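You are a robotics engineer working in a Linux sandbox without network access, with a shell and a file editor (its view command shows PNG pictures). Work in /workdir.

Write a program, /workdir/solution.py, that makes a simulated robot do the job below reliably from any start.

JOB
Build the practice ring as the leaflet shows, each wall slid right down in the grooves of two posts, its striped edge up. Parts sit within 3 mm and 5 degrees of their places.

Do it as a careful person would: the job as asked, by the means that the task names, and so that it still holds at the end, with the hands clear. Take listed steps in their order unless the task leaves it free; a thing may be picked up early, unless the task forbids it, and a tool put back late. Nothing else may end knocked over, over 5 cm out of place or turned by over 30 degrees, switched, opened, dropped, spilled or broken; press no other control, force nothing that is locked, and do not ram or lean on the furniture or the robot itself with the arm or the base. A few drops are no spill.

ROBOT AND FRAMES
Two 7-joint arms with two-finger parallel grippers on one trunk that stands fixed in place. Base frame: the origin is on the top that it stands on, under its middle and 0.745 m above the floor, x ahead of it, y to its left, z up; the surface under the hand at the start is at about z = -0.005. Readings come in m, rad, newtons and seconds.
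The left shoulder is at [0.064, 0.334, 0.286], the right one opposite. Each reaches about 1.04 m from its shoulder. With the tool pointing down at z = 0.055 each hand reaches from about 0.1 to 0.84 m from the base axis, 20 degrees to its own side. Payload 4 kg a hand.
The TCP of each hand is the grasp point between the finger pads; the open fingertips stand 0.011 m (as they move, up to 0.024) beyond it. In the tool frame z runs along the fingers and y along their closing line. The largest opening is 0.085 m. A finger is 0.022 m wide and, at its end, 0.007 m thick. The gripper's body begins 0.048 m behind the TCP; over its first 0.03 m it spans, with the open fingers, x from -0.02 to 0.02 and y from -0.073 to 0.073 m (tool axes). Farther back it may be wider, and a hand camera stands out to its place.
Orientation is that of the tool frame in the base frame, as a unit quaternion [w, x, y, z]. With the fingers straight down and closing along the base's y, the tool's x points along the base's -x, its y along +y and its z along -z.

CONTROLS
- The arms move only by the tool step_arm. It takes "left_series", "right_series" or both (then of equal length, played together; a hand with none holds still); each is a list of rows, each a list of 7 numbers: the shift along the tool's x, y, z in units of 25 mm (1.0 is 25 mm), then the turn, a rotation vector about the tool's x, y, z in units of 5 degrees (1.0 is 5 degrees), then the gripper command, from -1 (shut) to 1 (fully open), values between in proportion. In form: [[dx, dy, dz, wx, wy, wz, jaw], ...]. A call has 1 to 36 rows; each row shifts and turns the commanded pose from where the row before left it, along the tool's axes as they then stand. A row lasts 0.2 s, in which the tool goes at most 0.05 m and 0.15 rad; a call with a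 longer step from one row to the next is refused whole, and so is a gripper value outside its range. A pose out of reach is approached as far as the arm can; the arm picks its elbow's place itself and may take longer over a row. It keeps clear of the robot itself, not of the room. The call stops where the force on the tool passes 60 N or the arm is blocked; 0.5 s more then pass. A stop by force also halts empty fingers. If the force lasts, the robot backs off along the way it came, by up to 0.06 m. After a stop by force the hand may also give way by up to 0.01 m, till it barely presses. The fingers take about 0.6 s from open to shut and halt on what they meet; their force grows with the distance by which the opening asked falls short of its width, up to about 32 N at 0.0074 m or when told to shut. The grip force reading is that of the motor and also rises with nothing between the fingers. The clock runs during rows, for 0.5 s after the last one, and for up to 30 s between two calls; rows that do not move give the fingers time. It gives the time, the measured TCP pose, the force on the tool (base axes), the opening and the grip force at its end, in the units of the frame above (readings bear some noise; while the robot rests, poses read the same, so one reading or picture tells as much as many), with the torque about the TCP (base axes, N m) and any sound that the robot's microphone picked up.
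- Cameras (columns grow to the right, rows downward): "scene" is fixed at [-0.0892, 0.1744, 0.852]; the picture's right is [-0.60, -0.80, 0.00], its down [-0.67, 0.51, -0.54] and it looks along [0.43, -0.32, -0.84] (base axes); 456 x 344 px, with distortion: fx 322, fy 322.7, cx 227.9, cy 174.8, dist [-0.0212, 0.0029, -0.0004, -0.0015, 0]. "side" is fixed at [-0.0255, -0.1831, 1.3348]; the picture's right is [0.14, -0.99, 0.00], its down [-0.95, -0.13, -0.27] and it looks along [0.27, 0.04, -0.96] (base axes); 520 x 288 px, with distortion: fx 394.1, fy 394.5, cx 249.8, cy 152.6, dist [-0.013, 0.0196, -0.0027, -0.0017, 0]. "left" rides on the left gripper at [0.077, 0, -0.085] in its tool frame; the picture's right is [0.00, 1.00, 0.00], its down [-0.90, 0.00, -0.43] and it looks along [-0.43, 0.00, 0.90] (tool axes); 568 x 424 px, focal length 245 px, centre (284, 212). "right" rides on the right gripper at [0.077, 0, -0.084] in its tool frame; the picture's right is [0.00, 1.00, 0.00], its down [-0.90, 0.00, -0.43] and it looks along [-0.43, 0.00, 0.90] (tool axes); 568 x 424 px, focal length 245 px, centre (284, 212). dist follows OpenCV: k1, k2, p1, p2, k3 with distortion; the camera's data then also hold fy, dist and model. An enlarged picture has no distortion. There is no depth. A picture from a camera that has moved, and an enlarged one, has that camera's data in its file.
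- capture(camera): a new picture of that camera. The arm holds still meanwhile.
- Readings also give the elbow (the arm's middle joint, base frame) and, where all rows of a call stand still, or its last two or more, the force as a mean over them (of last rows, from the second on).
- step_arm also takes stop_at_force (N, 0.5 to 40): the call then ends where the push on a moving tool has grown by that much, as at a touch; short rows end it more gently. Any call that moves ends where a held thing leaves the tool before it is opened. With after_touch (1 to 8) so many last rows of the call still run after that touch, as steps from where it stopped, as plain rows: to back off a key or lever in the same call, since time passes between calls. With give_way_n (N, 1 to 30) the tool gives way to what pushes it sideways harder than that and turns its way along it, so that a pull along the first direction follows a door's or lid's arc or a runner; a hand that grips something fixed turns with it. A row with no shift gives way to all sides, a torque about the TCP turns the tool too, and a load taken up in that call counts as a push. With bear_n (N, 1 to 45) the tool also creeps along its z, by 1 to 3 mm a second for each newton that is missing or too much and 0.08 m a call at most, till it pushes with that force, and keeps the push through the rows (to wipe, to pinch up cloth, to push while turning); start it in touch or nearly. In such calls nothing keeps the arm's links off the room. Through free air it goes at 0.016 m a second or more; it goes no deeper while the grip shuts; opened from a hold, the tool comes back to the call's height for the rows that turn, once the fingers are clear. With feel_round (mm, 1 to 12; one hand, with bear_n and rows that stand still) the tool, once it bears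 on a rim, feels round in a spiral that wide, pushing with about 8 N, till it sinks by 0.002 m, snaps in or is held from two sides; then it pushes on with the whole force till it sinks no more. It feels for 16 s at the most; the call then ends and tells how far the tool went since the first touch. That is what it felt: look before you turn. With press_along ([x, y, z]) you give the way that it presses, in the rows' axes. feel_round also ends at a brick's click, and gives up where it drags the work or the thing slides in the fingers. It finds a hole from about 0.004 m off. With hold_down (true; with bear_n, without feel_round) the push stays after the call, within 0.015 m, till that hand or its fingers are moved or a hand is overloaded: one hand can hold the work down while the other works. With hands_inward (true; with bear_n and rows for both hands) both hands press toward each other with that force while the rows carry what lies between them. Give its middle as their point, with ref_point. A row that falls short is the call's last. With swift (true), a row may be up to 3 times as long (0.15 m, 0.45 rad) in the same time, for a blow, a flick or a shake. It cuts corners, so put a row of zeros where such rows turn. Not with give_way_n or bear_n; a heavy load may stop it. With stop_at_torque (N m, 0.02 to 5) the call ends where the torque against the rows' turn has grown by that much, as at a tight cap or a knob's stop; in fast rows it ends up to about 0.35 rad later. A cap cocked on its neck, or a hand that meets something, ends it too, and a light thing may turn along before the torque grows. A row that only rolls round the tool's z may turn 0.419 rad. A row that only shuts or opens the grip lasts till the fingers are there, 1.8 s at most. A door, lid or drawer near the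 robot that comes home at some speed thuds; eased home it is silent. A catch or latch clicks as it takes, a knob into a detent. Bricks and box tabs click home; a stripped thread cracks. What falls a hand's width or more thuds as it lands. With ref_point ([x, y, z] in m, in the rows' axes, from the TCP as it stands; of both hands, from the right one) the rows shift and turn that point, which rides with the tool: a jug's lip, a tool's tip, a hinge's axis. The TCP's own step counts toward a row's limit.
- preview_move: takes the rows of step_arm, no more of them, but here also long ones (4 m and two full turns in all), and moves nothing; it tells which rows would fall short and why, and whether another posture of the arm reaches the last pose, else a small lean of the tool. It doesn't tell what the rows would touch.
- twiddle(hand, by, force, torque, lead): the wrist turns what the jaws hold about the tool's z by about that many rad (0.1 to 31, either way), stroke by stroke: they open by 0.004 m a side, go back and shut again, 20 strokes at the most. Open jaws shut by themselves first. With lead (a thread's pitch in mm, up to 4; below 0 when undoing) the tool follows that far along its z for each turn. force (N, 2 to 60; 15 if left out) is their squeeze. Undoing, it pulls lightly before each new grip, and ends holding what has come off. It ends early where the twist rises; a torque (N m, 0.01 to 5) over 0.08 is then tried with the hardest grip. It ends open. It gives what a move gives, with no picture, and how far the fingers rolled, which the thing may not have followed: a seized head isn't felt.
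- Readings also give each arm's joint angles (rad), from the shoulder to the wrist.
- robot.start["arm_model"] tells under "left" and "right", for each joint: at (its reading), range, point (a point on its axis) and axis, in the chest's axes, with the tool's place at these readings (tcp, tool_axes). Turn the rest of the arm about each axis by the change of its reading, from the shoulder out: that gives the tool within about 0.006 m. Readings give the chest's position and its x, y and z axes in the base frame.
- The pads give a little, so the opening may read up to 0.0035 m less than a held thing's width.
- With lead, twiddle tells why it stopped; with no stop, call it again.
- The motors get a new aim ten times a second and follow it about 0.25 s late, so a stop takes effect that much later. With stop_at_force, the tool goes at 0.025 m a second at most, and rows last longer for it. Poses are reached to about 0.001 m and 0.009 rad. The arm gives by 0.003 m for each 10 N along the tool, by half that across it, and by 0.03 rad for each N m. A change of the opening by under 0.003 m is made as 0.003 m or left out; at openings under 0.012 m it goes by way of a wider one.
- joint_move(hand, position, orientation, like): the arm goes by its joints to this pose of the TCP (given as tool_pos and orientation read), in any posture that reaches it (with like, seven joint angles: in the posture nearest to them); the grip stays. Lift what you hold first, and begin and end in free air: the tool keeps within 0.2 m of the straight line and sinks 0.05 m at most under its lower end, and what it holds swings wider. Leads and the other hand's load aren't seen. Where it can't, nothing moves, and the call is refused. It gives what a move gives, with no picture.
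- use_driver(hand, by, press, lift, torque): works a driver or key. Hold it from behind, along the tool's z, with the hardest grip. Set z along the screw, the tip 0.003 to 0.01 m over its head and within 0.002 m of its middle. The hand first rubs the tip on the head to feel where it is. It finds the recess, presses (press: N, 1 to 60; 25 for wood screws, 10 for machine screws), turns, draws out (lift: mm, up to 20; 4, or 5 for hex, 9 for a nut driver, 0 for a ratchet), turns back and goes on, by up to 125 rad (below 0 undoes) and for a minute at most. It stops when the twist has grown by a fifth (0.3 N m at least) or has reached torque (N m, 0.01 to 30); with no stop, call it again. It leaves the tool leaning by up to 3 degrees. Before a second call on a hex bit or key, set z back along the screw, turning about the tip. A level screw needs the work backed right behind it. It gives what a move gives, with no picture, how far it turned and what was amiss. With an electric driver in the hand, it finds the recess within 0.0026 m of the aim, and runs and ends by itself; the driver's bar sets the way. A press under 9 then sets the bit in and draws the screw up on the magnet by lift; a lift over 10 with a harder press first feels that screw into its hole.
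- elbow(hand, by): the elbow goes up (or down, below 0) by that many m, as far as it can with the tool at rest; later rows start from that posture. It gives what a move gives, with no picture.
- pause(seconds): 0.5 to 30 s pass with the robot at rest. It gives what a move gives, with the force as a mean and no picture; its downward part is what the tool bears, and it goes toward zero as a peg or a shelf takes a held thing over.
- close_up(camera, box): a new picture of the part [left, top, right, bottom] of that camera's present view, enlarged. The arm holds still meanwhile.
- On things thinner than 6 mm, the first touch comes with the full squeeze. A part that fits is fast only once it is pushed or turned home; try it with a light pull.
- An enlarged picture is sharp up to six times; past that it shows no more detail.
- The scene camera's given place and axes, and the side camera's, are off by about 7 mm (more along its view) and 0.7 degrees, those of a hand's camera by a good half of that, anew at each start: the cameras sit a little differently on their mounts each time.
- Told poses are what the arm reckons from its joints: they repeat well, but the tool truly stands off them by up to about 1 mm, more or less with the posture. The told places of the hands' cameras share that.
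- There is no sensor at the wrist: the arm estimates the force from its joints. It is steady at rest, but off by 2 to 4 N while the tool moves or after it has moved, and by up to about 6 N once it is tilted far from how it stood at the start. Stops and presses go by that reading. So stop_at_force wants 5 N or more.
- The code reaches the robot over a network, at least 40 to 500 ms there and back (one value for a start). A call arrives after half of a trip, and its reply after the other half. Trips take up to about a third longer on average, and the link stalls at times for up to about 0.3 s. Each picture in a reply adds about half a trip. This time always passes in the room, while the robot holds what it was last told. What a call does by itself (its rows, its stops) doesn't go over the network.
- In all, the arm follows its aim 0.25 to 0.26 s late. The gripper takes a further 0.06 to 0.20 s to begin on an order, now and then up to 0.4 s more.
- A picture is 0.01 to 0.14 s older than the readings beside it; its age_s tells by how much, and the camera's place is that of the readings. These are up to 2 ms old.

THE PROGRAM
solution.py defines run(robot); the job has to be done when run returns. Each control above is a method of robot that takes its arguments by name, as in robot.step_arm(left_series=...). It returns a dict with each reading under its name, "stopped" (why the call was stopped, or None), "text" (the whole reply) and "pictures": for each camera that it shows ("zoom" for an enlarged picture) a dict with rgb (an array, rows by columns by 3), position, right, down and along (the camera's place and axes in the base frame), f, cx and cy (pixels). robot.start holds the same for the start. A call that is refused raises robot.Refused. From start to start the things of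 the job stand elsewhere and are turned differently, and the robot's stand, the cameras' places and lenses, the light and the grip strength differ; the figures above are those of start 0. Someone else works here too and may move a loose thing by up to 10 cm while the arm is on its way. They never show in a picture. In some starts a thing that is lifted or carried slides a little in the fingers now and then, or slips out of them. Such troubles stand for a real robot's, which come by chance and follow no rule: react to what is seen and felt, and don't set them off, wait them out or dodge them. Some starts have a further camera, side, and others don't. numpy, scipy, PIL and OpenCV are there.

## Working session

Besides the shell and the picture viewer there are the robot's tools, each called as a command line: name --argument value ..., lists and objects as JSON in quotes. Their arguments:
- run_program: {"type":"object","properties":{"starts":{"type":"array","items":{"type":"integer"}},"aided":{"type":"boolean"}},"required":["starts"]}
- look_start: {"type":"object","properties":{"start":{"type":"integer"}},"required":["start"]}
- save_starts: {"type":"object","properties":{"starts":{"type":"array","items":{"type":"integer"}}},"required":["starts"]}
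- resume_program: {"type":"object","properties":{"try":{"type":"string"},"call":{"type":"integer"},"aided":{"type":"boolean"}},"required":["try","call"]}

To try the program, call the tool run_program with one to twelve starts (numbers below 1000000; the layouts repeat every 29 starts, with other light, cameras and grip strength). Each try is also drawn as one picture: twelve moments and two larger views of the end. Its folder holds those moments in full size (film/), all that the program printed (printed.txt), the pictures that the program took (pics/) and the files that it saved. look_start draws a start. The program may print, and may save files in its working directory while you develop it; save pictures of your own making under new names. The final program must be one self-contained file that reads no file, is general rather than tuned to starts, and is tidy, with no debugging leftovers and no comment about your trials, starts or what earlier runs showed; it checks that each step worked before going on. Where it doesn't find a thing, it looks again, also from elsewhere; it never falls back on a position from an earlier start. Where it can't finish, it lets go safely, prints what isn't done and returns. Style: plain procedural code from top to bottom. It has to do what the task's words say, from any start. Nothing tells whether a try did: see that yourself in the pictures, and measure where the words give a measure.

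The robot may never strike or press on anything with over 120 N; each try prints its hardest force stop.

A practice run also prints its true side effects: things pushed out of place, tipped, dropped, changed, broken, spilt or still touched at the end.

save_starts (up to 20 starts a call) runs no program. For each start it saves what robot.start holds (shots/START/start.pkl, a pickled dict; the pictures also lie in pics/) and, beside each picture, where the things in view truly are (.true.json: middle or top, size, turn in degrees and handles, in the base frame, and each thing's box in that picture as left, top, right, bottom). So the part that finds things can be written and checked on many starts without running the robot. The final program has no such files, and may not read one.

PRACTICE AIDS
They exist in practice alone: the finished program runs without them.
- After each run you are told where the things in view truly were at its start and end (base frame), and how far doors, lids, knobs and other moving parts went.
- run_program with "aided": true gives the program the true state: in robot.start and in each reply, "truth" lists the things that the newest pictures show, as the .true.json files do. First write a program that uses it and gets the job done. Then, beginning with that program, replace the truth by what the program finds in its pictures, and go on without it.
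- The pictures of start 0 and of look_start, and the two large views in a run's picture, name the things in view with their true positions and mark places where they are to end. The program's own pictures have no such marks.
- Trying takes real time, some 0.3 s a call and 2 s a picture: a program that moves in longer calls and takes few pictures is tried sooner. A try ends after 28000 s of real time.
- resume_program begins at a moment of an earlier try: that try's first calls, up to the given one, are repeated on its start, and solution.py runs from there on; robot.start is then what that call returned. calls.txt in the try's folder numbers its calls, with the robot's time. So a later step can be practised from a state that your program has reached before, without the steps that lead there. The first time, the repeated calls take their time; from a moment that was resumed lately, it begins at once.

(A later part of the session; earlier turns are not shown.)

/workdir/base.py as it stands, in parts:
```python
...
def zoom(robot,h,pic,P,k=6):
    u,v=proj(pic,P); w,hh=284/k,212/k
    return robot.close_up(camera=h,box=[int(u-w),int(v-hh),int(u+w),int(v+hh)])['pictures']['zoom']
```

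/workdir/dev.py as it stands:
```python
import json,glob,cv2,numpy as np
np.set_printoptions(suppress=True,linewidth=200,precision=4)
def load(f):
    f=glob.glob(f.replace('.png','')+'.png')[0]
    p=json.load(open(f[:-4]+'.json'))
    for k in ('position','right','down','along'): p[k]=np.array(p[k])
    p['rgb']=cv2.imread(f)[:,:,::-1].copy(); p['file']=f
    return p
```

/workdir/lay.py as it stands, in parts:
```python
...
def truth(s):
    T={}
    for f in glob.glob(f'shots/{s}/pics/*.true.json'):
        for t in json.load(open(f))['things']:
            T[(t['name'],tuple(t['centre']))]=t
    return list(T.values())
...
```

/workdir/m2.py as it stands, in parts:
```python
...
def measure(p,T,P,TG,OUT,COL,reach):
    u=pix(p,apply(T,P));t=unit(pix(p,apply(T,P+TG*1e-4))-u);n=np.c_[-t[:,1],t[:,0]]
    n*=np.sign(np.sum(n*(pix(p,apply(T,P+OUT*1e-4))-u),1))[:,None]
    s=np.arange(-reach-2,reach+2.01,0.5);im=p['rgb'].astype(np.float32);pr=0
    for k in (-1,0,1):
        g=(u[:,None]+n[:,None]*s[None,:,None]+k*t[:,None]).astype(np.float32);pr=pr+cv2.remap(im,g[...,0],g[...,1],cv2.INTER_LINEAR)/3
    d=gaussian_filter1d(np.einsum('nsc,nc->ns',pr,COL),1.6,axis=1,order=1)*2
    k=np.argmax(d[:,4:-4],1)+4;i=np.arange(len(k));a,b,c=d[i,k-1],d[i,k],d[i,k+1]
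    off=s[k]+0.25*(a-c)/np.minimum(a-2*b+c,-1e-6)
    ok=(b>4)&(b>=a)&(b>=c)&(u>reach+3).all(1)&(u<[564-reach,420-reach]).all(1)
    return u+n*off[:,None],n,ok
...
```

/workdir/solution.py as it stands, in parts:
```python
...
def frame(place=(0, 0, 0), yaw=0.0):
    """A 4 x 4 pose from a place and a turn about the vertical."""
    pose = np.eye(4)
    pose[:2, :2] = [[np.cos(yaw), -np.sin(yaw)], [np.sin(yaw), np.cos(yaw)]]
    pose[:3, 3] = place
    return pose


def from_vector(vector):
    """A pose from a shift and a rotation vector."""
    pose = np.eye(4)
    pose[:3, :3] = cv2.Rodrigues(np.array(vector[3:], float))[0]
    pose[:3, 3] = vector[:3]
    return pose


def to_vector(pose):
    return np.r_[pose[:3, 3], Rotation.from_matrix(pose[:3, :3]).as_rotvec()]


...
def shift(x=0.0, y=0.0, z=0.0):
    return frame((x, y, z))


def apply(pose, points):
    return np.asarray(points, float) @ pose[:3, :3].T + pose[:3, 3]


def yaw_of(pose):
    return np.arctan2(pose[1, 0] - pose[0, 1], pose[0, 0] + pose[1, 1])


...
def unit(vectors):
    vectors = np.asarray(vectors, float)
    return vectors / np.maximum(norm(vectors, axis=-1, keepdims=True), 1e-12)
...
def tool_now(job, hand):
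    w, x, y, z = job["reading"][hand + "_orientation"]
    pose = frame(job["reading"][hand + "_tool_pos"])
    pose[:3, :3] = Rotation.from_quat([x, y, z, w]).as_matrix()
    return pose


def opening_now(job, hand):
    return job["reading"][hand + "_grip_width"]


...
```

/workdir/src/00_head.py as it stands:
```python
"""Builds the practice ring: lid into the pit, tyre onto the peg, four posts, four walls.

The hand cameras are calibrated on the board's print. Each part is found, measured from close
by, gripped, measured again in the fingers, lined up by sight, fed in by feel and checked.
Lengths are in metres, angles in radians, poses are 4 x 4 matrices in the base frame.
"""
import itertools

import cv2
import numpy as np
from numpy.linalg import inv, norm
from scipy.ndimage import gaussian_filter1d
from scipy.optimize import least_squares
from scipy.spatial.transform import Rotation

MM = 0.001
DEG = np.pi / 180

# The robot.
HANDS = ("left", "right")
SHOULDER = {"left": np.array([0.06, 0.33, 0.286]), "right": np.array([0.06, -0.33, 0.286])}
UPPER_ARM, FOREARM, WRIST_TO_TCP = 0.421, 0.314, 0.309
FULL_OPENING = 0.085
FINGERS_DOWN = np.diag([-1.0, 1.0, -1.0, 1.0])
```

View /workdir/v/a.png

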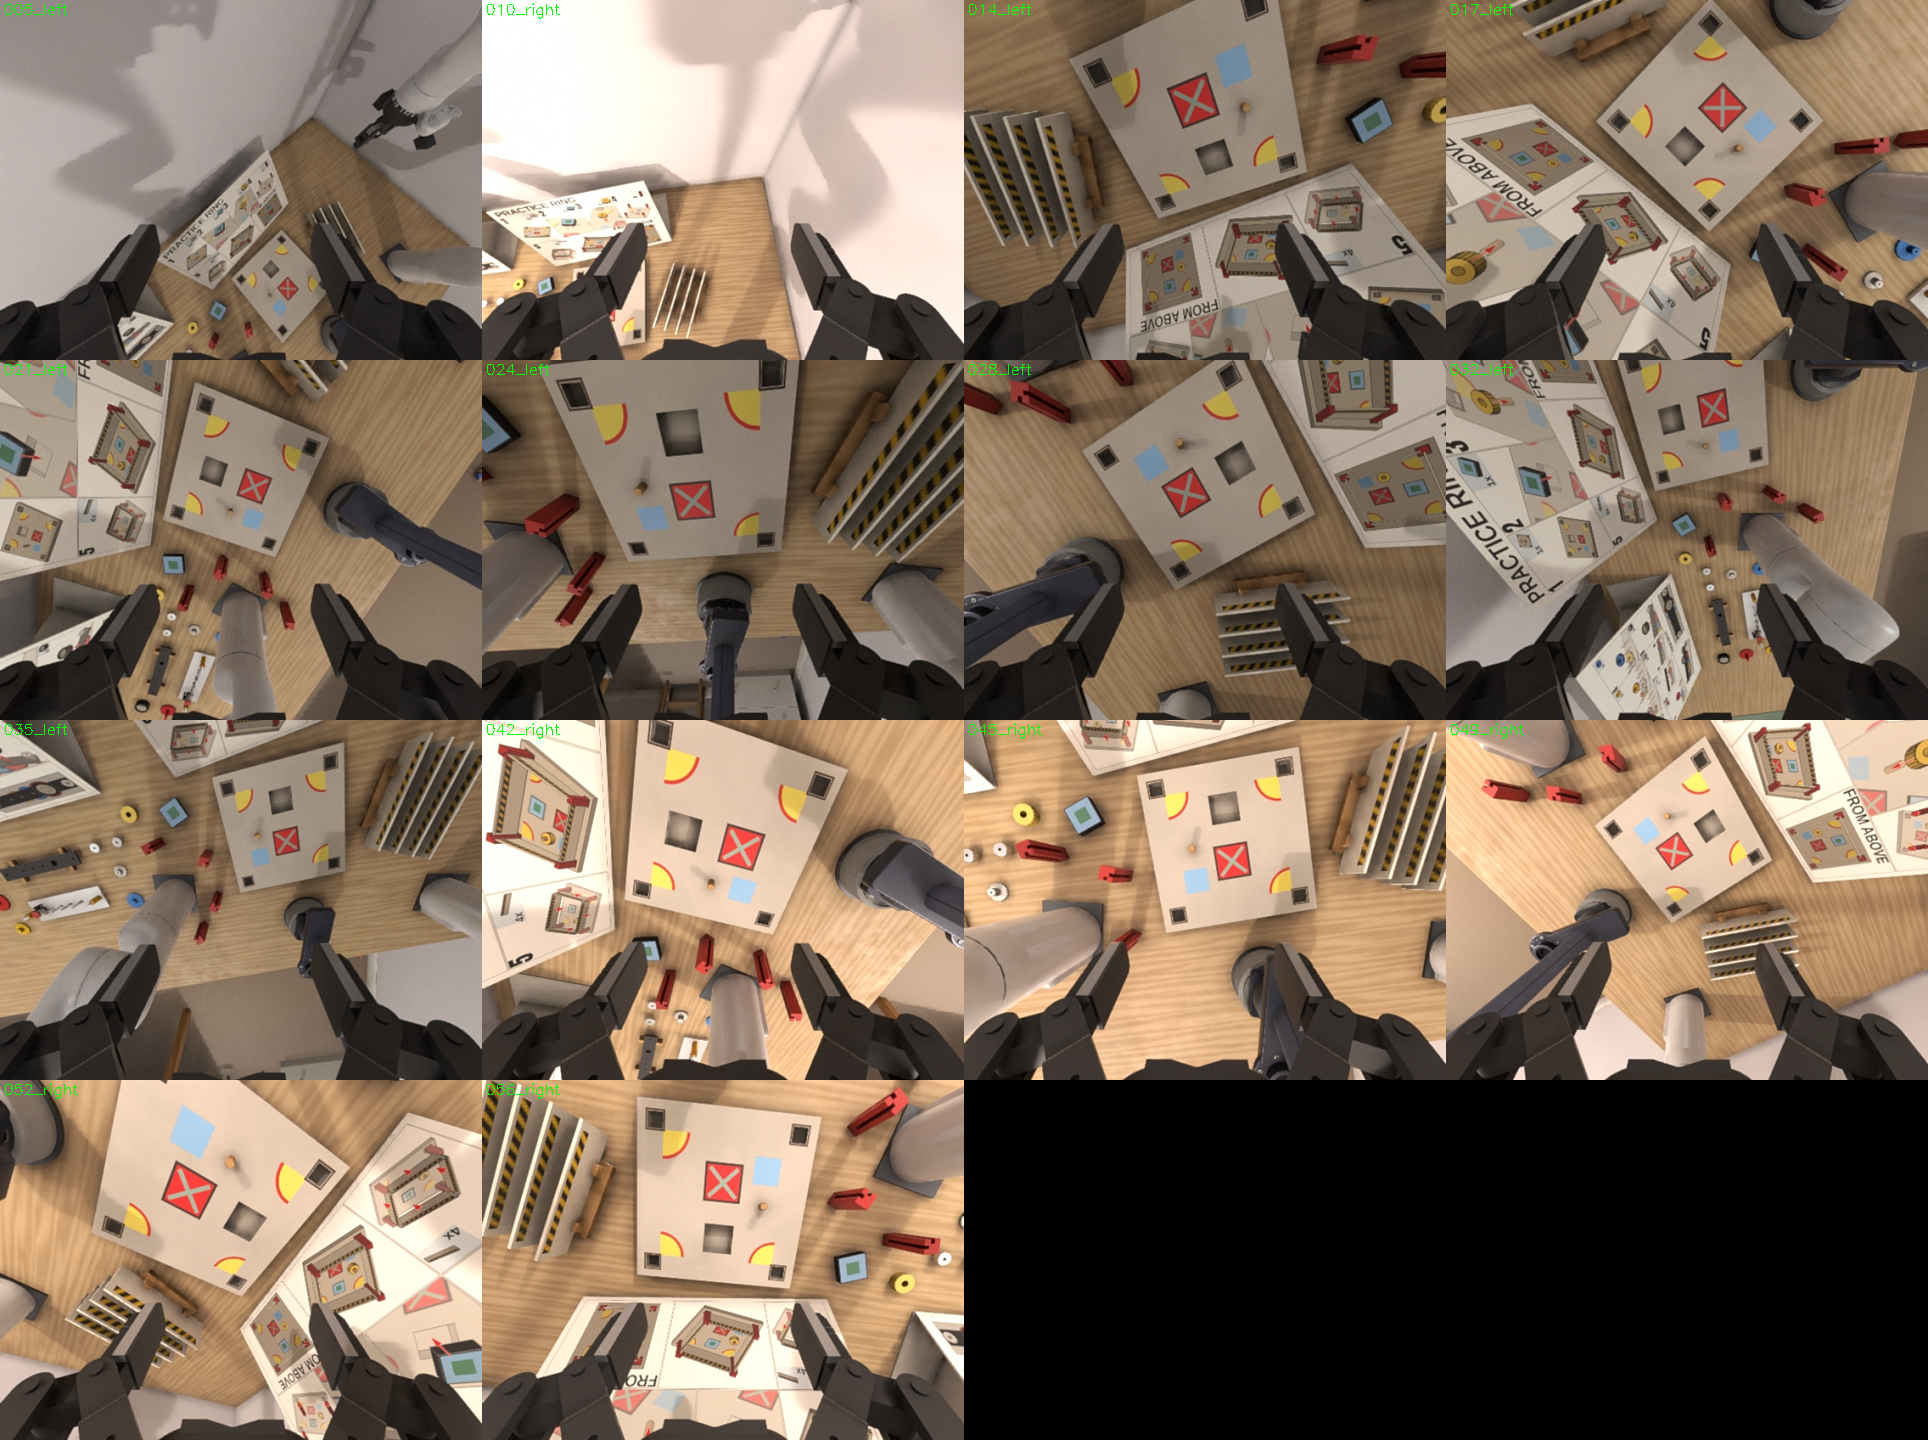

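View /workdir/runs/008_start4/film.png

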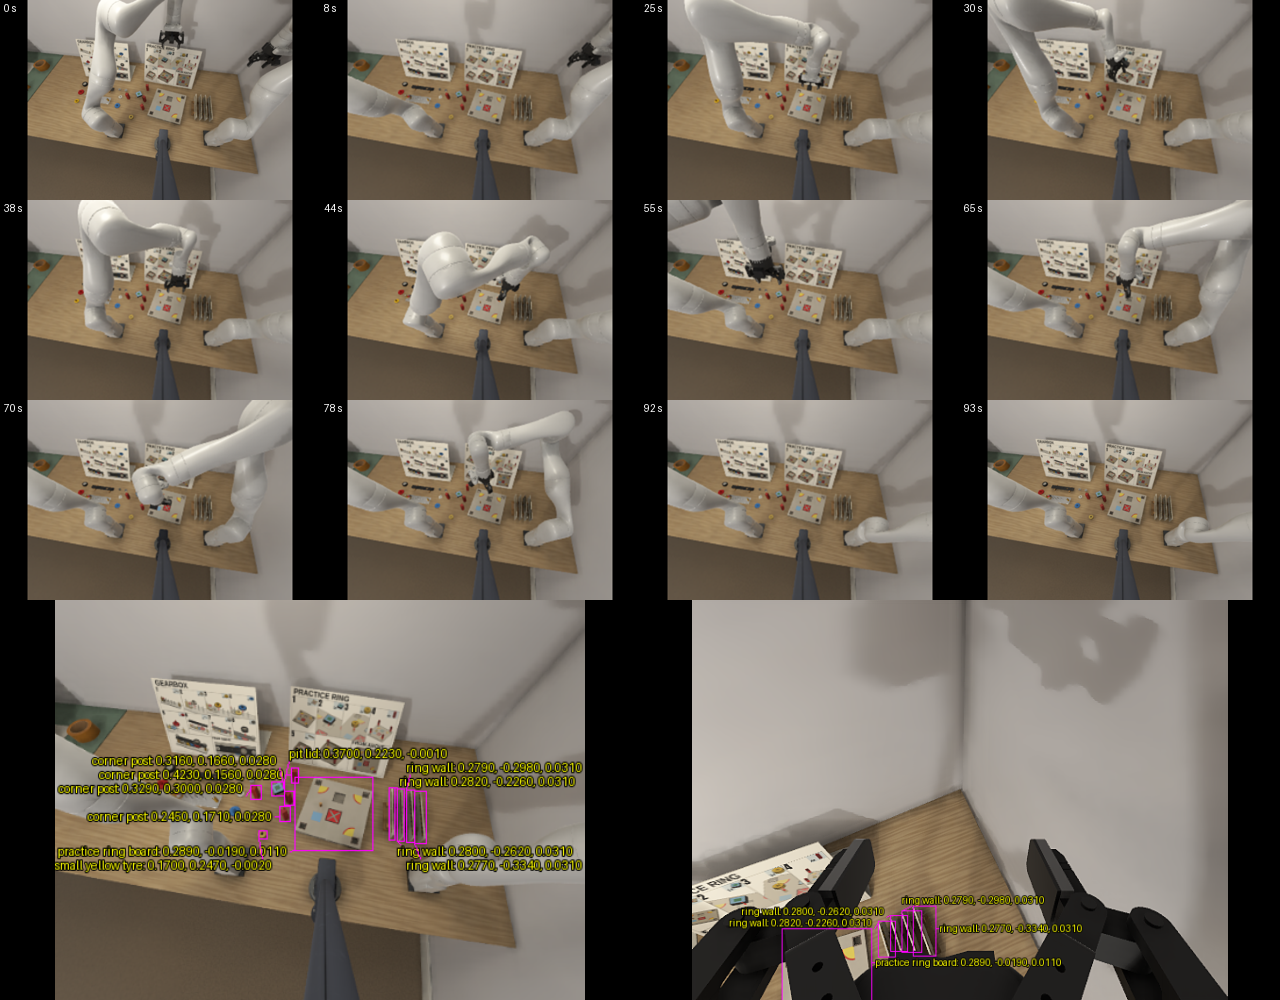

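```bash
cd /workdir; cat >> src/00_head.py <<'E'
CAMERA_PLACE = np.array([0.077, 0.0, -0.086])
PICTURE_SIZE = np.array([568, 424])

# The kit. A part's frame lies in its middle, the board's in the middle of its top face.
# A post's grooves face its +x and +y; a wall runs along its x.
BOARD_HALF, BOARD_THICK, HOLE_DEPTH, PEG_HEIGHT = 0.125, 0.018, 0.014, 0.022
PIT, PEG = (0.0, 0.055), (-0.06, 0.0)
SOCKETS = ((-0.1, -0.1), (0.1, -0.1), (0.1, 0.1), (-0.1, 0.1))
HALF = {"lid": np.array([0.022, 0.022, 0.008]), "tyre": np.array([0.016, 0.016, 0.007]),
        "post": np.array([0.010, 0.010, 0.037]), "wall": np.array([0.0955, 0.002, 0.028])}
TYRE_HOLE, HOLDER_FLOOR = 0.0059, 0.012
SIDES = np.array([[1.0, 0, 0], [0, 1, 0], [-1, 0, 0], [0, -1, 0]])
UP = np.array([0, 0, 1.0])

# Typical colours, used only for the direction in which colour changes across an edge.
GREY, DARK, WHITE, WOOD = (165, 155, 140), (65, 55, 52), (215, 205, 190), (150, 120, 82)
RED, BLUE, GREEN, YELLOW = (185, 52, 50), (120, 155, 185), (70, 105, 75), (205, 185, 75)
E
cat > src/30_vision.py <<'E'
# ---------------------------------------------------------------- pictures

def box_corners(half, middle=(0, 0, 0)):
    return np.array(list(itertools.product((-1, 1), repeat=3))) * half + middle


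def fingertip(opening):
    """How far the fingertips stand beyond the TCP."""
    return np.sqrt(0.057 ** 2 - (opening / 2 - 0.006) ** 2) - 0.033


def finger_boxes(opening):
    """The fingers and their links as (middle, half size) in the tool frame."""
    tip, inner = fingertip(opening), opening / 2
    boxes = [((0, 0, -0.063), (0.02, 0.073, 0.015))]
    for width, outer, near, far in ((0.011, inner + 0.008, tip - 0.012, tip),
                                    (0.011, inner + 0.016, tip - 0.037, tip - 0.012),
                                    (0.02, min(inner + 0.04, 0.075), tip - 0.052, tip - 0.037),
                                    (0.02, min(inner + 0.06, 0.08), -0.05, tip - 0.052)):
        for side in (-1, 1):
            boxes.append(((0, side * (inner + outer) / 2, (near + far) / 2),
                          (width, (outer - inner) / 2, (far - near) / 2)))
    return boxes


def pixels(view, points):
    local = (np.asarray(points, float) - view["pose"][:3, 3]) @ view["pose"][:3, :3]
    return local[..., :2] / np.maximum(local[..., 2:], 0.002) * view["f"] + view["centre"]


def sample(image, where, outside=0.0):
    """The image's values at pixel places, which may come in an array of any shape."""
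    flat = np.clip(where.reshape(-1, 2), -9, 9999).astype(np.float32)
    grid = np.vstack([flat, np.zeros((-len(flat) % 512 or 512, 2), np.float32)]).reshape(-1, 512, 2)
    values = cv2.remap(image, grid, None, cv2.INTER_LINEAR, borderValue=(outside,) * 3)
    return values.reshape(-1, *image.shape[2:])[:len(flat)].reshape(where.shape[:-1] + image.shape[2:])


def silhouette(view, solids, grow=0.0):
    """A mask of the convex solids (arrays of corners), grown by an angle of view."""
    mask = np.zeros(view["rgb"].shape[:2], np.uint8)
    for corners in solids:
        hull = cv2.convexHull(np.clip(pixels(view, corners) * 16, -3e5, 3e5).round().astype(np.int32))
        cv2.fillConvexPoly(mask, hull, 1, shift=4)
        if grow:
            cv2.polylines(mask, [hull], True, 1, int(2 * grow * view["f"]) + 1, shift=4)
    return mask.astype(np.float32)


def hues(rgb):
    """Log ratios red to green and green to blue, and log brightness."""
    logs = np.log(np.asarray(rgb, np.float32) + 4)
    return np.stack([logs[..., 0] - logs[..., 1], logs[..., 1] - logs[..., 2], logs.mean(axis=-1)], -1)


def make_view(job, hand, picture):
    """A hand camera's picture with its corrected pose and a mask of what the fingers leave free."""
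    told = frame(picture["position"])
    axes = np.column_stack([picture["right"], picture["down"], picture["along"]])
    told[:3, :3] = Rotation.from_matrix(axes).as_matrix()
    view = {"hand": hand, "rgb": np.asarray(picture["rgb"], np.float32), "f": picture["f"],
            "centre": np.array([picture["cx"], picture["cy"]]) - 0.5,
            "told": told, "pose": told @ job["camera error"][hand], "tool": told @ inv(job["mount"][hand])}
    view["hues"] = hues(cv2.GaussianBlur(view["rgb"], (0, 0), 0.7)) - job["cast"][hand]
    fingers = [apply(view["tool"], box_corners(half, middle)) for middle, half in finger_boxes(opening_now(job, hand))]
    view["open"] = 1 - silhouette(view, fingers, 0.012 if hand in job["calibrated"] else 0.06)
    return view


def look(job, hand):
    return make_view(job, hand, job["robot"].capture(camera=hand)["pictures"][hand])


def look_closely(job, hand, points, margin=8):
    """An enlarged picture of the part of the hand's view that holds these points."""
    whole = dict(job["lens"][hand], pose=tool_now(job, hand) @ job["mount"][hand] @ job["camera error"][hand])
    where = np.clip(pixels(whole, points), 0, PICTURE_SIZE)
    share = np.clip(np.max((np.ptp(where, axis=0) + 2 * margin) / PICTURE_SIZE), 1 / 6, 1)
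    if share > 0.85:
        return look(job, hand)
    size = share * PICTURE_SIZE
    corner = np.clip((where.min(axis=0) + where.max(axis=0) - size) / 2, 0, PICTURE_SIZE - size)
    box = [int(round(value)) for value in (*corner, *corner + size)]
    return make_view(job, hand, job["robot"].close_up(camera=hand, box=box)["pictures"]["zoom"])


def ramp(values, low, high):
    return np.clip((values - low) / (high - low), 0, 1)


def ground_grid(low, high, cell, height):
    """Points of a level grid, x down the rows and y along them."""
    x, y = np.meshgrid(np.arange(low[0], high[0], cell), np.arange(low[1], high[1], cell), indexing="ij")
    return np.dstack([x, y, np.full_like(x, height)])


# ---------------------------------------------------------------- fitting models to edges
# An edge model has a row for each sample: place, direction along, direction out, colour change.

def line_edge(start, end, out, inside, outside, spacing=2 * MM, trim=0.12):
    start, end = np.asarray(start, float), np.asarray(end, float)
    shares = np.linspace(trim, 1 - trim, max(3, int(norm(end - start) / spacing)))[:, None]
    rest = np.r_[unit(end - start), out, unit(np.subtract(outside, inside))]
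    return np.hstack([start + shares * (end - start), np.tile(rest, (len(shares), 1))])


def square_edges(middle, half, inside, outside, spacing=2 * MM):
    return np.vstack([line_edge(middle + half * (out - along), middle + half * (out + along), out, inside, outside, spacing)
                      for out, along in zip(SIDES, np.roll(SIDES, 1, axis=0))])


def arc_edge(middle, radius, angles, inside, outside):
    out = np.column_stack([np.cos(angles), np.sin(angles), 0 * angles])
    change = np.tile(unit(np.subtract(outside, inside)), (len(out), 1))
    return np.hstack([middle + radius * out, np.cross(UP, out), out, change])


def find_edges(view, pose, edges, reach):
    """Looks across each sample, up to reach pixels, for the colour change that it stands for."""
    where = pixels(view, apply(pose, edges[:, :3]))
    along = unit(pixels(view, apply(pose, edges[:, :3] + 1e-4 * edges[:, 3:6])) - where)
    across = along[:, ::-1] * [-1, 1]
    out = pixels(view, apply(pose, edges[:, :3] + 1e-4 * edges[:, 6:9])) - where
    across *= np.where(np.sum(across * out, axis=1) < 0, -1, 1)[:, None]
    steps = np.arange(-reach - 2, reach + 2.01, 0.5)
    lines = where[:, None] + across[:, None] * steps[:, None]
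    colours = sum(sample(view["rgb"], lines + k * along[:, None]) for k in (-1.5, 0, 1.5)) / 3
    slope = 2 * gaussian_filter1d(np.einsum("nsc,nc->ns", colours, edges[:, 9:]), 1.6, axis=1, order=1)
    best = np.argmax((slope * (1 - 0.3 * (steps / reach) ** 2))[:, 4:-4], axis=1) + 4
    before, peak, after = (slope[np.arange(len(best)), best + k] for k in (-1, 0, 1))
    offset = steps[best] + np.clip(0.25 * (before - after) / np.minimum(before - 2 * peak + after, -1e-6), -1, 1)
    seen = sample(view["open"], lines[:, ::3]).min(axis=1) > 0.99
    return where + across * offset[:, None], across, seen, seen & (peak > 3)


def fit_edges(views, pose, model, reaches, slack):
    """Refines a pose so that the model's edges meet the pictures'.

    model(view, pose) gives the edges, reaches are the search widths in turn, and slack says how
    far each of the six coordinates may be off. Returns the pose and the share of edges met.
    """
    change, met, count = np.zeros(6), 0, 0
    for reach in reaches:
        found, count = [], 0
        for view in views:
            now = pose @ from_vector(change * slack)
            edges = model(view, now)
            width = max(2.0, reach * view["f"] / norm(now[:3, 3] - view["pose"][:3, 3]))
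            where, across, seen, good = find_edges(view, now, edges, width)
            found.append((view, edges[good, :3], where[good], across[good] / (width / 5)))
            count += seen.sum()
        if sum(len(item[1]) for item in found) < 12:
            return pose, 0.0

        def misses(guess):
            moved = pose @ from_vector(guess * slack)
            return np.concatenate([np.sum((pixels(view, apply(moved, points)) - where) * across, axis=1)
                                   for view, points, where, across in found])

        for _ in range(8):
            miss = misses(change)
            slopes = np.column_stack([(misses(change + 1e-3 * axis) - miss) / 1e-3 for axis in np.eye(6)])
            weighted = slopes.T / (1 + miss ** 2) / 4
            change -= np.linalg.solve(weighted @ slopes + np.eye(6), weighted @ miss + change)
        met = np.sum(np.abs(misses(change)) < 2)
    return pose @ from_vector(change * slack), met / max(count, 40)
E
cat > src/40_board.py <<'E'
# ---------------------------------------------------------------- the board

def board_edges():
    """The edges of the board's print."""
    edges = [square_edges(np.array([x * 1.0024, y * 1.0024 - 0.0001, 0]), 0.0134, DARK, GREY) for x, y in SOCKETS]
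    edges += [square_edges(np.array([0, -0.0278, 0]), 0.02755, DARK, GREY),
              square_edges(np.array([0, -0.0278, 0]), 0.02392, RED, DARK),
              square_edges(np.array([-0.0613, -0.04915, 0]), 0.01876, BLUE, GREY),
              square_edges(np.zeros(3), BOARD_HALF - 0.05 * MM, GREY, WOOD, 8 * MM)]
    for x, y in np.sign(SOCKETS[1:]):
        corner = np.array([x, y, 0]) * 0.08897
        angles = np.arctan2(-y, -x) + np.linspace(-39, 39, 18) * DEG
        edges += [arc_edge(corner, 0.03318, angles, YELLOW, RED), arc_edge(corner, 0.03748, angles, RED, GREY),
                  line_edge(corner, corner - [0, 0.033 * y, 0], (x, 0, 0), YELLOW, GREY),
                  line_edge(corner, corner - [0.033 * x, 0, 0], (0, y, 0), YELLOW, GREY)]
    return np.vstack(edges)


def board_colours(points):
    """The colours of the board's print at points of its frame."""
    def square(middle, half):
        return np.abs(points[..., :2] - middle).max(axis=-1) < half

    colours = np.zeros(points.shape[:-1] + (3,), np.float32) + WOOD
    colours[square((0, 0), BOARD_HALF)] = GREY
    for socket in SOCKETS[1:]:
        distance = norm(points[..., :2] - 0.89 * np.array(socket), axis=-1)
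        colours[square((0, 0), 0.089) & (distance < 0.0375)] = RED
        colours[square((0, 0), 0.089) & (distance < 0.033)] = YELLOW
    for socket in SOCKETS:
        colours[square(socket, 0.0134)] = DARK
    colours[square((0, -0.028), 0.0275)] = DARK
    colours[square((0, -0.028), 0.024)] = RED
    colours[square((0, -0.028), 0.021) & (abs(abs(points[..., 0]) - abs(points[..., 1] + 0.028)) < 0.0035)] = GREY
    colours[square((-0.061, -0.049), 0.019)] = BLUE
    return colours


def spot_board(view, height):
    """The best match of the board's print anywhere in the view."""
    cell = 0.005
    grid = ground_grid((-0.1, -0.95), (0.95, 0.8), cell, height)
    where = pixels(view, grid)
    seen = sample(view["open"], where)[..., None]
    weights = np.float32([1, 1, 0.4])
    plan = (sample(view["hues"], where) * seen + hues(GREY) * (1 - seen)) * weights
    plan = cv2.GaussianBlur(plan.astype(np.float32), (0, 0), 1)
    plan -= cv2.GaussianBlur(plan, (0, 0), 8)
    patch = ground_grid((-0.14, -0.14), (0.141, 0.141), cell, 0)
    best = (-1, None)
    for yaw in np.arange(0, 360, 5) * DEG:
        print_ = cv2.GaussianBlur(hues(board_colours(apply(frame(yaw=-yaw), patch))) * weights, (0, 0), 1)
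        print_ -= cv2.GaussianBlur(print_, (0, 0), 8)
        energy = cv2.matchTemplate(plan ** 2, np.ones_like(print_), cv2.TM_CCORR)
        match = cv2.matchTemplate(plan, print_, cv2.TM_CCORR) / (energy + np.sum(print_ ** 2))
        row, column = np.unravel_index(match.argmax(), match.shape)
        if match[row, column] > best[0]:
            best = (match[row, column], frame(grid[row + len(patch) // 2, column + len(patch) // 2], yaw))
    return best[1]


def fit_board(view, guess, rough=False, lean=0.01):
    """The board's pose in one view, or None where its print doesn't match."""
    edges = board_edges()
    reaches = np.array([9, 6, 4, 2, 1, 0.7] if rough else [2.5, 1.2, 0.7]) * MM
    pose, share = fit_edges([view], guess, lambda *_: edges, reaches, np.array([0.01, 0.01, 0.005, lean, lean, 0.05]))
    job_debug["board share"] = share  #DBG
    return pose if share > 0.5 else None


def calibrate_on_board(views, boards):
    """The camera's mounting error and the board's pose that make the views agree."""
    in_camera = [inv(view["pose"]) @ board for view, board in zip(views, boards)]
    level = frame(boards[-1][:3, 3], yaw_of(boards[-1]))

    def misses(guess):
        board, error = level @ from_vector(guess[:6]), from_vector(guess[6:])
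        each = [to_vector(inv(board) @ view["told"] @ error @ seen) / [2e-4, 2e-4, 3e-4, 1.2e-3, 1.2e-3, 6e-4]
                for view, seen in zip(views, in_camera)]
        return np.concatenate(each + [guess[3:5] / 0.003, guess[6:9] / 0.004, guess[9:] / 0.008])

    best = least_squares(misses, np.zeros(12), x_scale=1e-3)
    return from_vector(best.x[6:]), level @ from_vector(best.x[:6]), np.abs(best.fun[:-8]).max()


def colour_cast(views, board):
    """How this camera's hues differ from the typical ones, judged by the board's grey."""
    points = ground_grid((-0.12, -0.12), (0.12, 0.12), 0.006, 0).reshape(-1, 3)
    points = apply(board, points[np.all(board_colours(points) == GREY, axis=1)])
    values = [hues(sample(view["rgb"], pixels(view, points)))[sample(view["open"], pixels(view, points)) > 0.99]
              for view in views]
    return np.median(np.vstack(values), axis=0) - hues(GREY)
E
cat > build.sh <<'E'
#!/bin/bash
# build.sh [final]: joins src/ into solution.py
cd /workdir
python3 - "$@" <<'P'
import glob,sys,re
parts=[open(f).read().strip('\n') for f in sorted(glob.glob('src/*.py'))]
t='\n\n\n'.join(parts)+'\n'
if 'final' in sys.argv:
    t=re.sub(r'#DBG<.*?#DBG>\n','',t,flags=re.S)
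    t=''.join(l for l in t.splitlines(True) if '#DBG' not in l)
    t=re.sub(r'\n{4,}','\n\n\n',t)
open('lib.py' if 'lib' in sys.argv else 'solution.py','w').write(t)
P
E
chmod +x build.sh; cat > src/05_dbg.py <<'E'
#DBG<
job_debug = {}
#DBG>
E
./build.sh lib
cat >> dev.py <<'E'
import lib
from lib import *
def fakejob(w=0.085):
    a=np.arctan2(0.4302,0.9027);M=frame((0.0773,0,-0.0858));M[:3,:3]=np.array([[0,1,0],[-np.cos(a),0,-np.sin(a)],[-np.sin(a),0,np.cos(a)]]).T
    return {'mount':{h:M for h in HANDS},'camera error':{h:np.eye(4) for h in HANDS},'cast':{h:np.zeros(3,np.float32) for h in HANDS},'calibrated':set(),'reading':{h+'_grip_width':w for h in HANDS}}
from lay import truth
def tpose(t): return frame(t['centre'],t['yaw']*DEG)
def bgr(v): return np.clip(v['rgb'][:,:,::-1],0,255).astype(np.uint8).copy()
def grid(ims,cols,f,sc=1):
    ims=list(ims)
    while len(ims)%cols: ims.append(np.zeros_like(ims[0]))
    im=np.vstack([np.hstack(ims[i:i+cols]) for i in range(0,len(ims),cols)])
    cv2.imwrite(f,cv2.resize(im,None,fx=sc,fy=sc,interpolation=cv2.INTER_AREA))
E
cat > t1.py <<'E'
from dev import *
import time,pickle
out=[]
for s in range(29):
    job=fakejob();v=make_view(job,'left',load(f'shots/{s}/pics/000_'+('right' if s in(5,6,8) else 'left')))
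    B=shift(z=-0.002)@tpose([t for t in truth(s) if 'board' in t['name']][0])
    t0=time.time();g=spot_board(v,0.013);b=fit_board(v,g,True)
    vis=sample(v['open'],pixels(v,apply(B,board_edges()[:,:3]))).mean()
    out.append(f"{s}: vis {vis:.2f} d {norm((g-B)[:2,3])*1000:.0f} sh {lib.job_debug['board share']:.2f} {'' if b is None else round(norm((b-B)[:3,3])*1000)}")
print('; '.join(out),time.time()-t0)
D={}
for s in (1,4,5,6,18,25):
    B=shift(z=-0.002)@tpose([t for t in truth(s) if 'board' in t['name']][0]);job=fakejob();allv=[]
    for h in HANDS:
        ps=[load(f) for f in sorted(glob.glob(f'runs/008_start{s}/pics/*_{h}.png'))[2:]]
        if not ps: continue
        vs=[make_view(job,h,p) for p in ps[:5]];bs=[];sh=[]
        for v in vs: bs.append(fit_board(v,spot_board(v,0.013),True));sh.append(round(float(lib.job_debug['board share']),2))
        E,b,w=calibrate_on_board(vs,bs);job['camera error'][h]=E;job['cast'][h]=colour_cast(vs,b);job['calibrated'].add(h)
        print(s,h,sh,(to_vector(E)*1000).round(1),(to_vector(inv(B)@b)*1000).round(1),round(w,1),job['cast'][h].round(2))
        allv+=[(h,p['file']) for p in ps];job['board']=b
    D[s]=(job,allv)
pickle.dump(D,open('D1.pkl','wb'))
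B,C,_=pickle.load(open('cal9.pkl','rb'));ims=[]
for f,w in zip(sorted(glob.glob('runs/007*/pics/*left.png'))[::2],(0.085,0.0551,0.0325,0.0104)):
    job=fakejob(w);job['camera error']['left']=C;job['calibrated'].add('left');v=make_view(job,'left',load(f));im=cv2.convertScaleAbs(bgr(v),alpha=1.6)
    im[cv2.Canny((v['open']*255).astype(np.uint8),50,100)>0]=(0,255,0);ims.append(im[220:])
grid(ims,2,'v/a.png',1.5)
E
python3 t1.py
```

```text
0: vis 0.92 d 5 sh 1.00 8; 1: vis 0.32 d 6 sh 1.00 8; 2: vis 0.43 d 5 sh 1.00 7; 3: vis 0.47 d 3 sh 1.00 3; 4: vis 0.27 d 194 sh 0.12 ; 5: vis 0.95 d 4 sh 1.00 6; 6: vis 0.96 d 4 sh 1.00 5; 7: vis 0.83 d 3 sh 1.00 3; 8: vis 0.99 d 4 sh 1.00 6; 9: vis 0.37 d 2 sh 1.00 6; 10: vis 0.58 d 3 sh 1.00 4; 11: vis 0.80 d 5 sh 1.00 9; 12: vis 0.66 d 6 sh 1.00 4; 13: vis 0.37 d 10 sh 1.00 7; 14: vis 0.35 d 183 sh 0.14 ; 15: vis 0.96 d 9 sh 1.00 9; 16: vis 0.40 d 3 sh 1.00 2; 17: vis 1.00 d 4 sh 1.00 1; 18: vis 0.44 d 4 sh 1.00 8; 19: vis 0.10 d 299 sh 0.17 ; 20: vis 0.05 d 355 sh 0.09 ; 21: vis 0.36 d 4 sh 1.00 5; 22: vis 0.43 d 4 sh 1.00 7; 23: vis 0.82 d 3 sh 1.00 5; 24: vis 0.37 d 9 sh 1.00 3; 25: vis 0.93 d 9 sh 1.00 7; 26: vis 0.51 d 1 sh 1.00 11; 27: vis 0.57 d 6 sh 1.00 10; 28: vis 0.19 d 457 sh 0.18  1.7574331760406494
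1 left [1.0, 1.0, 1.0, 1.0, 1.0] [ 3.4 -2.8  4.6 -1.2 -0.6  1.6] [ 0.5 -0.5  0.4 -1.  -0.9  9.9] 1.0 [ 0.03  0.01 -0.11]
1 right [1.0, 1.0, 1.0, 1.0, 1.0] [ 2.1 -4.2 -1.1 -3.5 -2.4 -1.6] [ 0.2 -0.5  0.1 -0.8  0.4  7.5] 1.1 [0.07 0.03 0.29]
4 left [1.0, 1.0, 1.0, 1.0, 1.0] [-2.2  0.2  3.6 -7.1 -3.2 -4. ] [ 0.7  0.8 -0.6 -0.  -1.6  2.2] 1.4 [-0.03  0.   -0.02]
4 right [1.0, 1.0, 1.0, 1.0, 1.0] [ 5.3 -0.7 -6.9 -0.1 -2.1  0.8] [-0.5 -0.2 -0.2 -1.7  0.7 -3.2] 1.0 [0.04 0.02 0.08]
5 right [1.0, 1.0, 1.0, 1.0, 1.0] [-3.9  3.5 -2.  -1.   1.5 -3.7] [-0.4  0.3 -0.2 -0.6 -0.  -7.9] 1.3 [ 0.02 -0.02  0.13]
6 right [1.0, 1.0, 0.99, 0.98, 1.0] [ 3.6 -1.  -0.8 -2.2  4.3 -4.7] [ 0.1  0.3  0.9 -0.6  0.2 -6.2] 1.2 [-0.01 -0.06  0.13]
18 left [1.0, 1.0, 1.0, 1.0, 1.0] [ 2.  -3.9  7.1 -0.8 -1.8 -5.8] [ 0.5 -0.2 -0.7 -2.  -1.6 -5.5] 1.5 [-0.05  0.01 -0.07]
18 right [1.0, 1.0, 1.0, 1.0, 1.0] [ 0.2 -0.6  6.1 -9.4  0.9 -3.3] [-0.2 -0.6  0.  -1.7  0.2 -3.8] 0.6 [-0.01 -0.   -0.09]
25 left [1.0, 1.0, 1.0, 1.0, 1.0] [-3.1 -2.1 -1.2  3.  -4.5 -1.6] [-0.1  0.8  1.   0.2 -0.2 -1.6] 1.2 [ 0.06  0.02 -0.02]
25 right [1.0, 1.0, 1.0, 1.0, 1.0] [-2.2 -0.9 -0.7  7.4  0.6 -4.3] [ 1.2 -0.2  0.3 -1.2 -2.5 -5.7] 1.9 [ 0.02  0.02 -0.04]
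```

View /workdir/v/a.png

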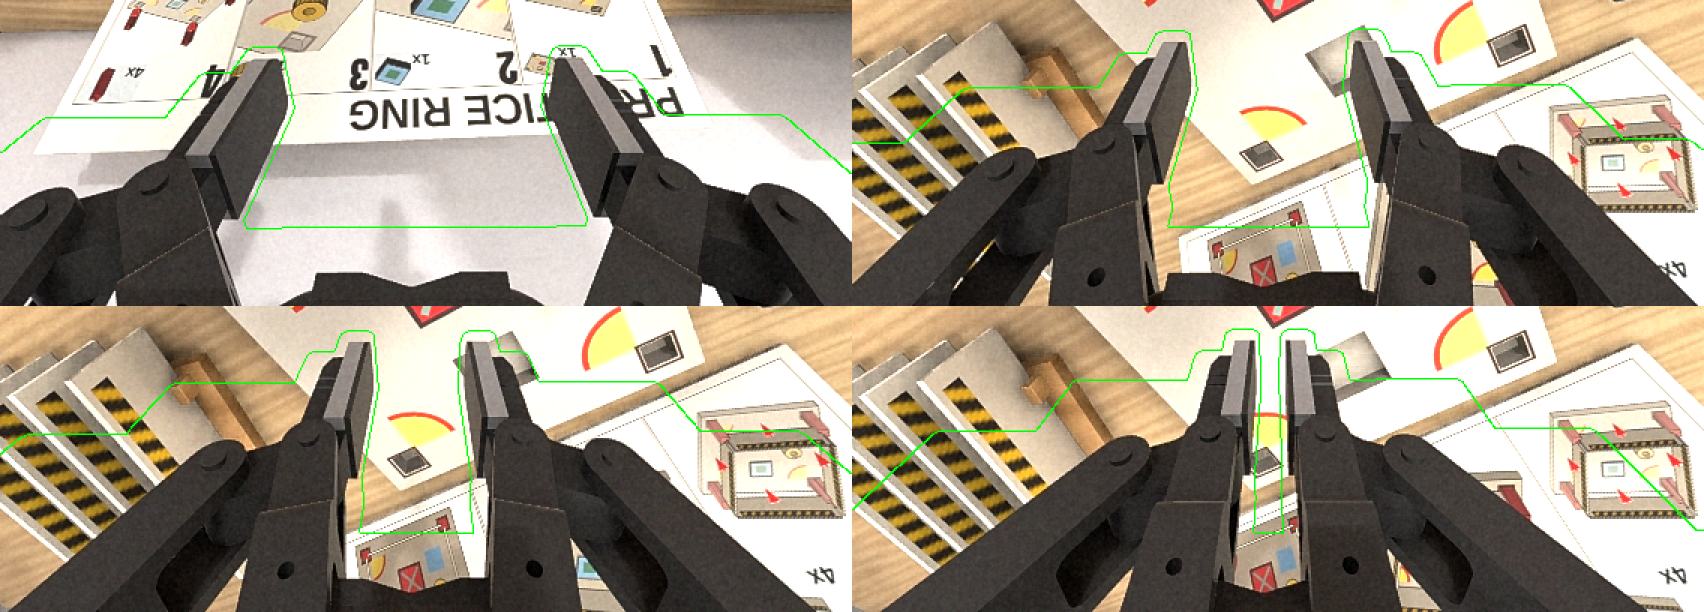

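```bash
cd /workdir; cat > t2.py <<'E'
from dev import *
import pickle,collections
D=pickle.load(open('D1.pkl','rb'))
A=collections.defaultdict(list)
for s,(job,fs) in D.items():
    T=truth(s)
    for h,f in fs:
        v=make_view(job,h,load(f))
        def add(n,P):
            w=pixels(v,P);ok=sample(v['open'],w)>.99;A[n]+=list(sample(v['hues'],w)[ok])
        for t in T:
            P=tpose(t);n=t['name']
            if 'post' in n: add('post',apply(P,[[x,y,z] for x in(-.005,.005) for y in(-.005,.005) for z in(-.03,0,.03)]))
            if 'lid' in n: add('lidblue',apply(P,SIDES*.016+UP*.008));add('lidgreen',apply(P,SIDES*.004+UP*.008))
            if 'small yellow' in n: add('tyre',apply(P,SIDES*.011+UP*.007));add('hole',apply(P,SIDES*.001+UP*.007))
            if 'ring wall' in n: add('walltop',apply(P,[[x,0,.028] for x in (-.05,0,.05)]))
            if 'board' in n:
                add('wood',apply(P,SIDES*.15-UP*.02));add('bred',apply(P,SIDES*.015+[0,-.028,-.002]));add('grey',apply(P,SIDES*.11+[0,0,-.002]));add('byel',apply(P,SIDES*.005+[0.075,.075,-.002]))
for n,a in A.items(): print(n,len(a),*[np.percentile(np.array(a)[:,k],[3,15,50,85,97]).round(2) for k in range(3)])
print(hues(GREY))
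# pole and arm feet: carve with the wood-coloured pixels
g=np.stack(np.meshgrid(np.arange(-.15,.15,.003),np.arange(-.12,.12,.003),np.arange(0,.4,.003),indexing='ij'),-1);cnt=0;free=0
for s,(job,fs) in D.items():
    for h,f in fs:
        v=make_view(job,h,load(f));w=pixels(v,g);ok=sample(v['open'],w)>.99;H=sample(v['hues'],w)
        cnt=cnt+ok;free=free+(ok&(H[...,1]>.27)&(H[...,0]>.12))
occ=(free<2)
ims=[cv2.resize((occ.any(a).T[::-1]*200).astype(np.uint8),None,fx=3,fy=3,interpolation=0) for a in (1,0)]
ims.append(cv2.resize((occ[50].T[::-1]*200).astype(np.uint8),None,fx=3,fy=3,interpolation=0))
cv2.imwrite('v/a.png',np.hstack(ims))
for k in range(2,100,6):
    o=g[:,:,k][occ[:,:,k]&(g[:,:,k,0]>-.03)];print(round(k*.003,3),o[:,0].max().round(3),o[:,1].min().round(3),o[:,1].max().round(3),end=' | ')
E
python3 t2.py
```

```text
wood 206 [0.1  0.16 0.18 0.2  0.21] [0.15 0.26 0.28 0.3  0.31] [4.33 4.44 4.67 4.84 4.94]
bred 225 [1.01 1.11 1.19 1.25 1.3 ] [-0.    0.01  0.02  0.03  0.04] [4.32 4.38 4.46 4.54 4.61]
grey 226 [0.05 0.06 0.06 0.06 0.07] [0.09 0.09 0.1  0.1  0.11] [4.93 5.01 5.07 5.14 5.21]
byel 224 [0.02 0.1  0.1  0.1  0.11] [0.71 0.75 0.79 0.81 0.83] [4.84 4.9  4.99 5.07 5.14]
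post 1892 [0.73 0.84 0.97 1.11 1.33] [0.06 0.08 0.17 0.23 0.28] [2.99 3.49 3.84 4.42 4.58]
walltop 321 [-0.01  0.04  0.05  0.06  0.07] [0.08 0.09 0.1  0.1  0.12] [4.89 5.01 5.12 5.22 5.27]
lidblue 140 [-0.2  -0.19 -0.19 -0.18 -0.17] [-0.12 -0.12 -0.12 -0.11 -0.1 ] [4.92 5.01 5.09 5.18 5.25]
lidgreen 135 [-0.36 -0.35 -0.33 -0.32 -0.31] [0.21 0.22 0.23 0.23 0.24] [4.49 4.57 4.66 4.75 4.8 ]
tyre 144 [0.01 0.15 0.16 0.17 0.17] [0.6  0.63 0.66 0.7  0.72] [4.8  4.83 4.91 4.99 5.11]
hole 144 [0.19 0.23 0.29 0.37 0.44] [0.51 0.75 1.15 1.49 1.74] [2.82 2.99 3.28 3.64 3.79]
[0.061  0.0991 5.0562]
0.006 0.057 -0.057 0.057 | 0.024 0.066 -0.054 0.06 | 0.042 0.072 -0.054 0.06 | 0.06 0.081 -0.048 0.063 | 0.078 0.09 -0.057 0.117 | 0.096 0.096 -0.057 0.117 | 0.114 0.102 -0.12 0.117 | 0.132 0.108 -0.12 0.117 | 0.15 0.111 -0.12 0.117 | 0.168 0.12 -0.12 0.117 | 0.186 0.12 -0.12 0.117 | 0.204 0.129 -0.12 0.117 | 0.222 0.135 -0.12 0.117 | 0.24 0.144 -0.12 0.117 | 0.258 0.147 -0.12 0.117 | 0.276 0.147 -0.12 0.117 | 0.294 0.147 -0.12 0.117 | 
```

View /workdir/v/a.png

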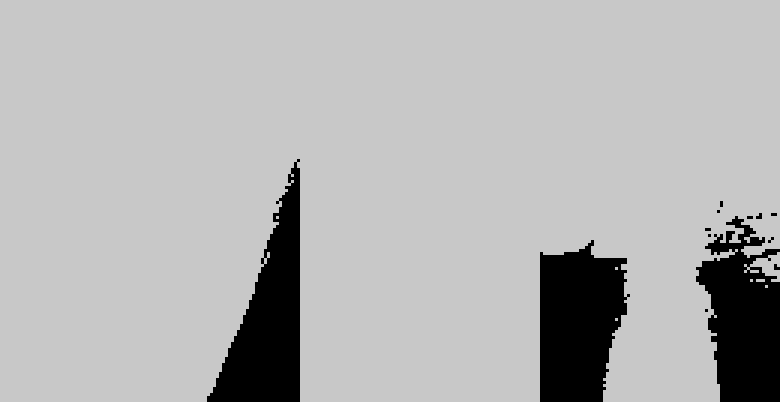

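```bash
cd /workdir; cat > t3.py <<'E'
from dev import *
ims=[]
for f,ax in (('shots/16/pics/000_scene',0),('shots/15/pics/000_scene',0),('shots/18/pics/000_scene',0),('shots/1/pics/000_scene',0),('runs/008_start1/pics/021_left',0),('runs/008_start1/pics/024_left',1)):
    p=load(f);v=make_view(fakejob(),'left',p);print(p['position'])
    X,Z=np.meshgrid(np.arange(-.2,.1,.001),np.arange(.4,-.05,-.001))
    P=np.dstack([X,0*X,Z]) if ax==0 else np.dstack([0*X,X+.05,Z])
    im=np.clip(sample(v['rgb'],pixels(v,P))[:,:,::-1]*1.6,0,255).astype(np.uint8).copy()
    for x in range(0,300,50):
        for z in range(0,450,50): cv2.drawMarker(im,(x,z),(0,0,255) if (x,z)==(200-50*ax,400) else (0,255,0),0,7)
    ims.append(im)
grid(ims,6,'v/a.png')
import pickle
for s in (4,7,9): print(pickle.load(open(f'shots/{s}/start.pkl','rb'))['pictures']['scene']['position'])
E
python3 t3.py
```

```text
[0.4789 0.5044 0.7148]
[0.4319 0.7148 1.0466]
[-0.0704 -0.2991  0.8863]
[-0.3424  0.4827  0.6941]
[0.2412 0.0458 0.4346]
[0.3218 0.0481 0.2794]
[-0.0924  0.0054  0.7995]
[-0.0969 -0.0015  0.7957]
[-0.0963  0.0009  0.796 ]
```

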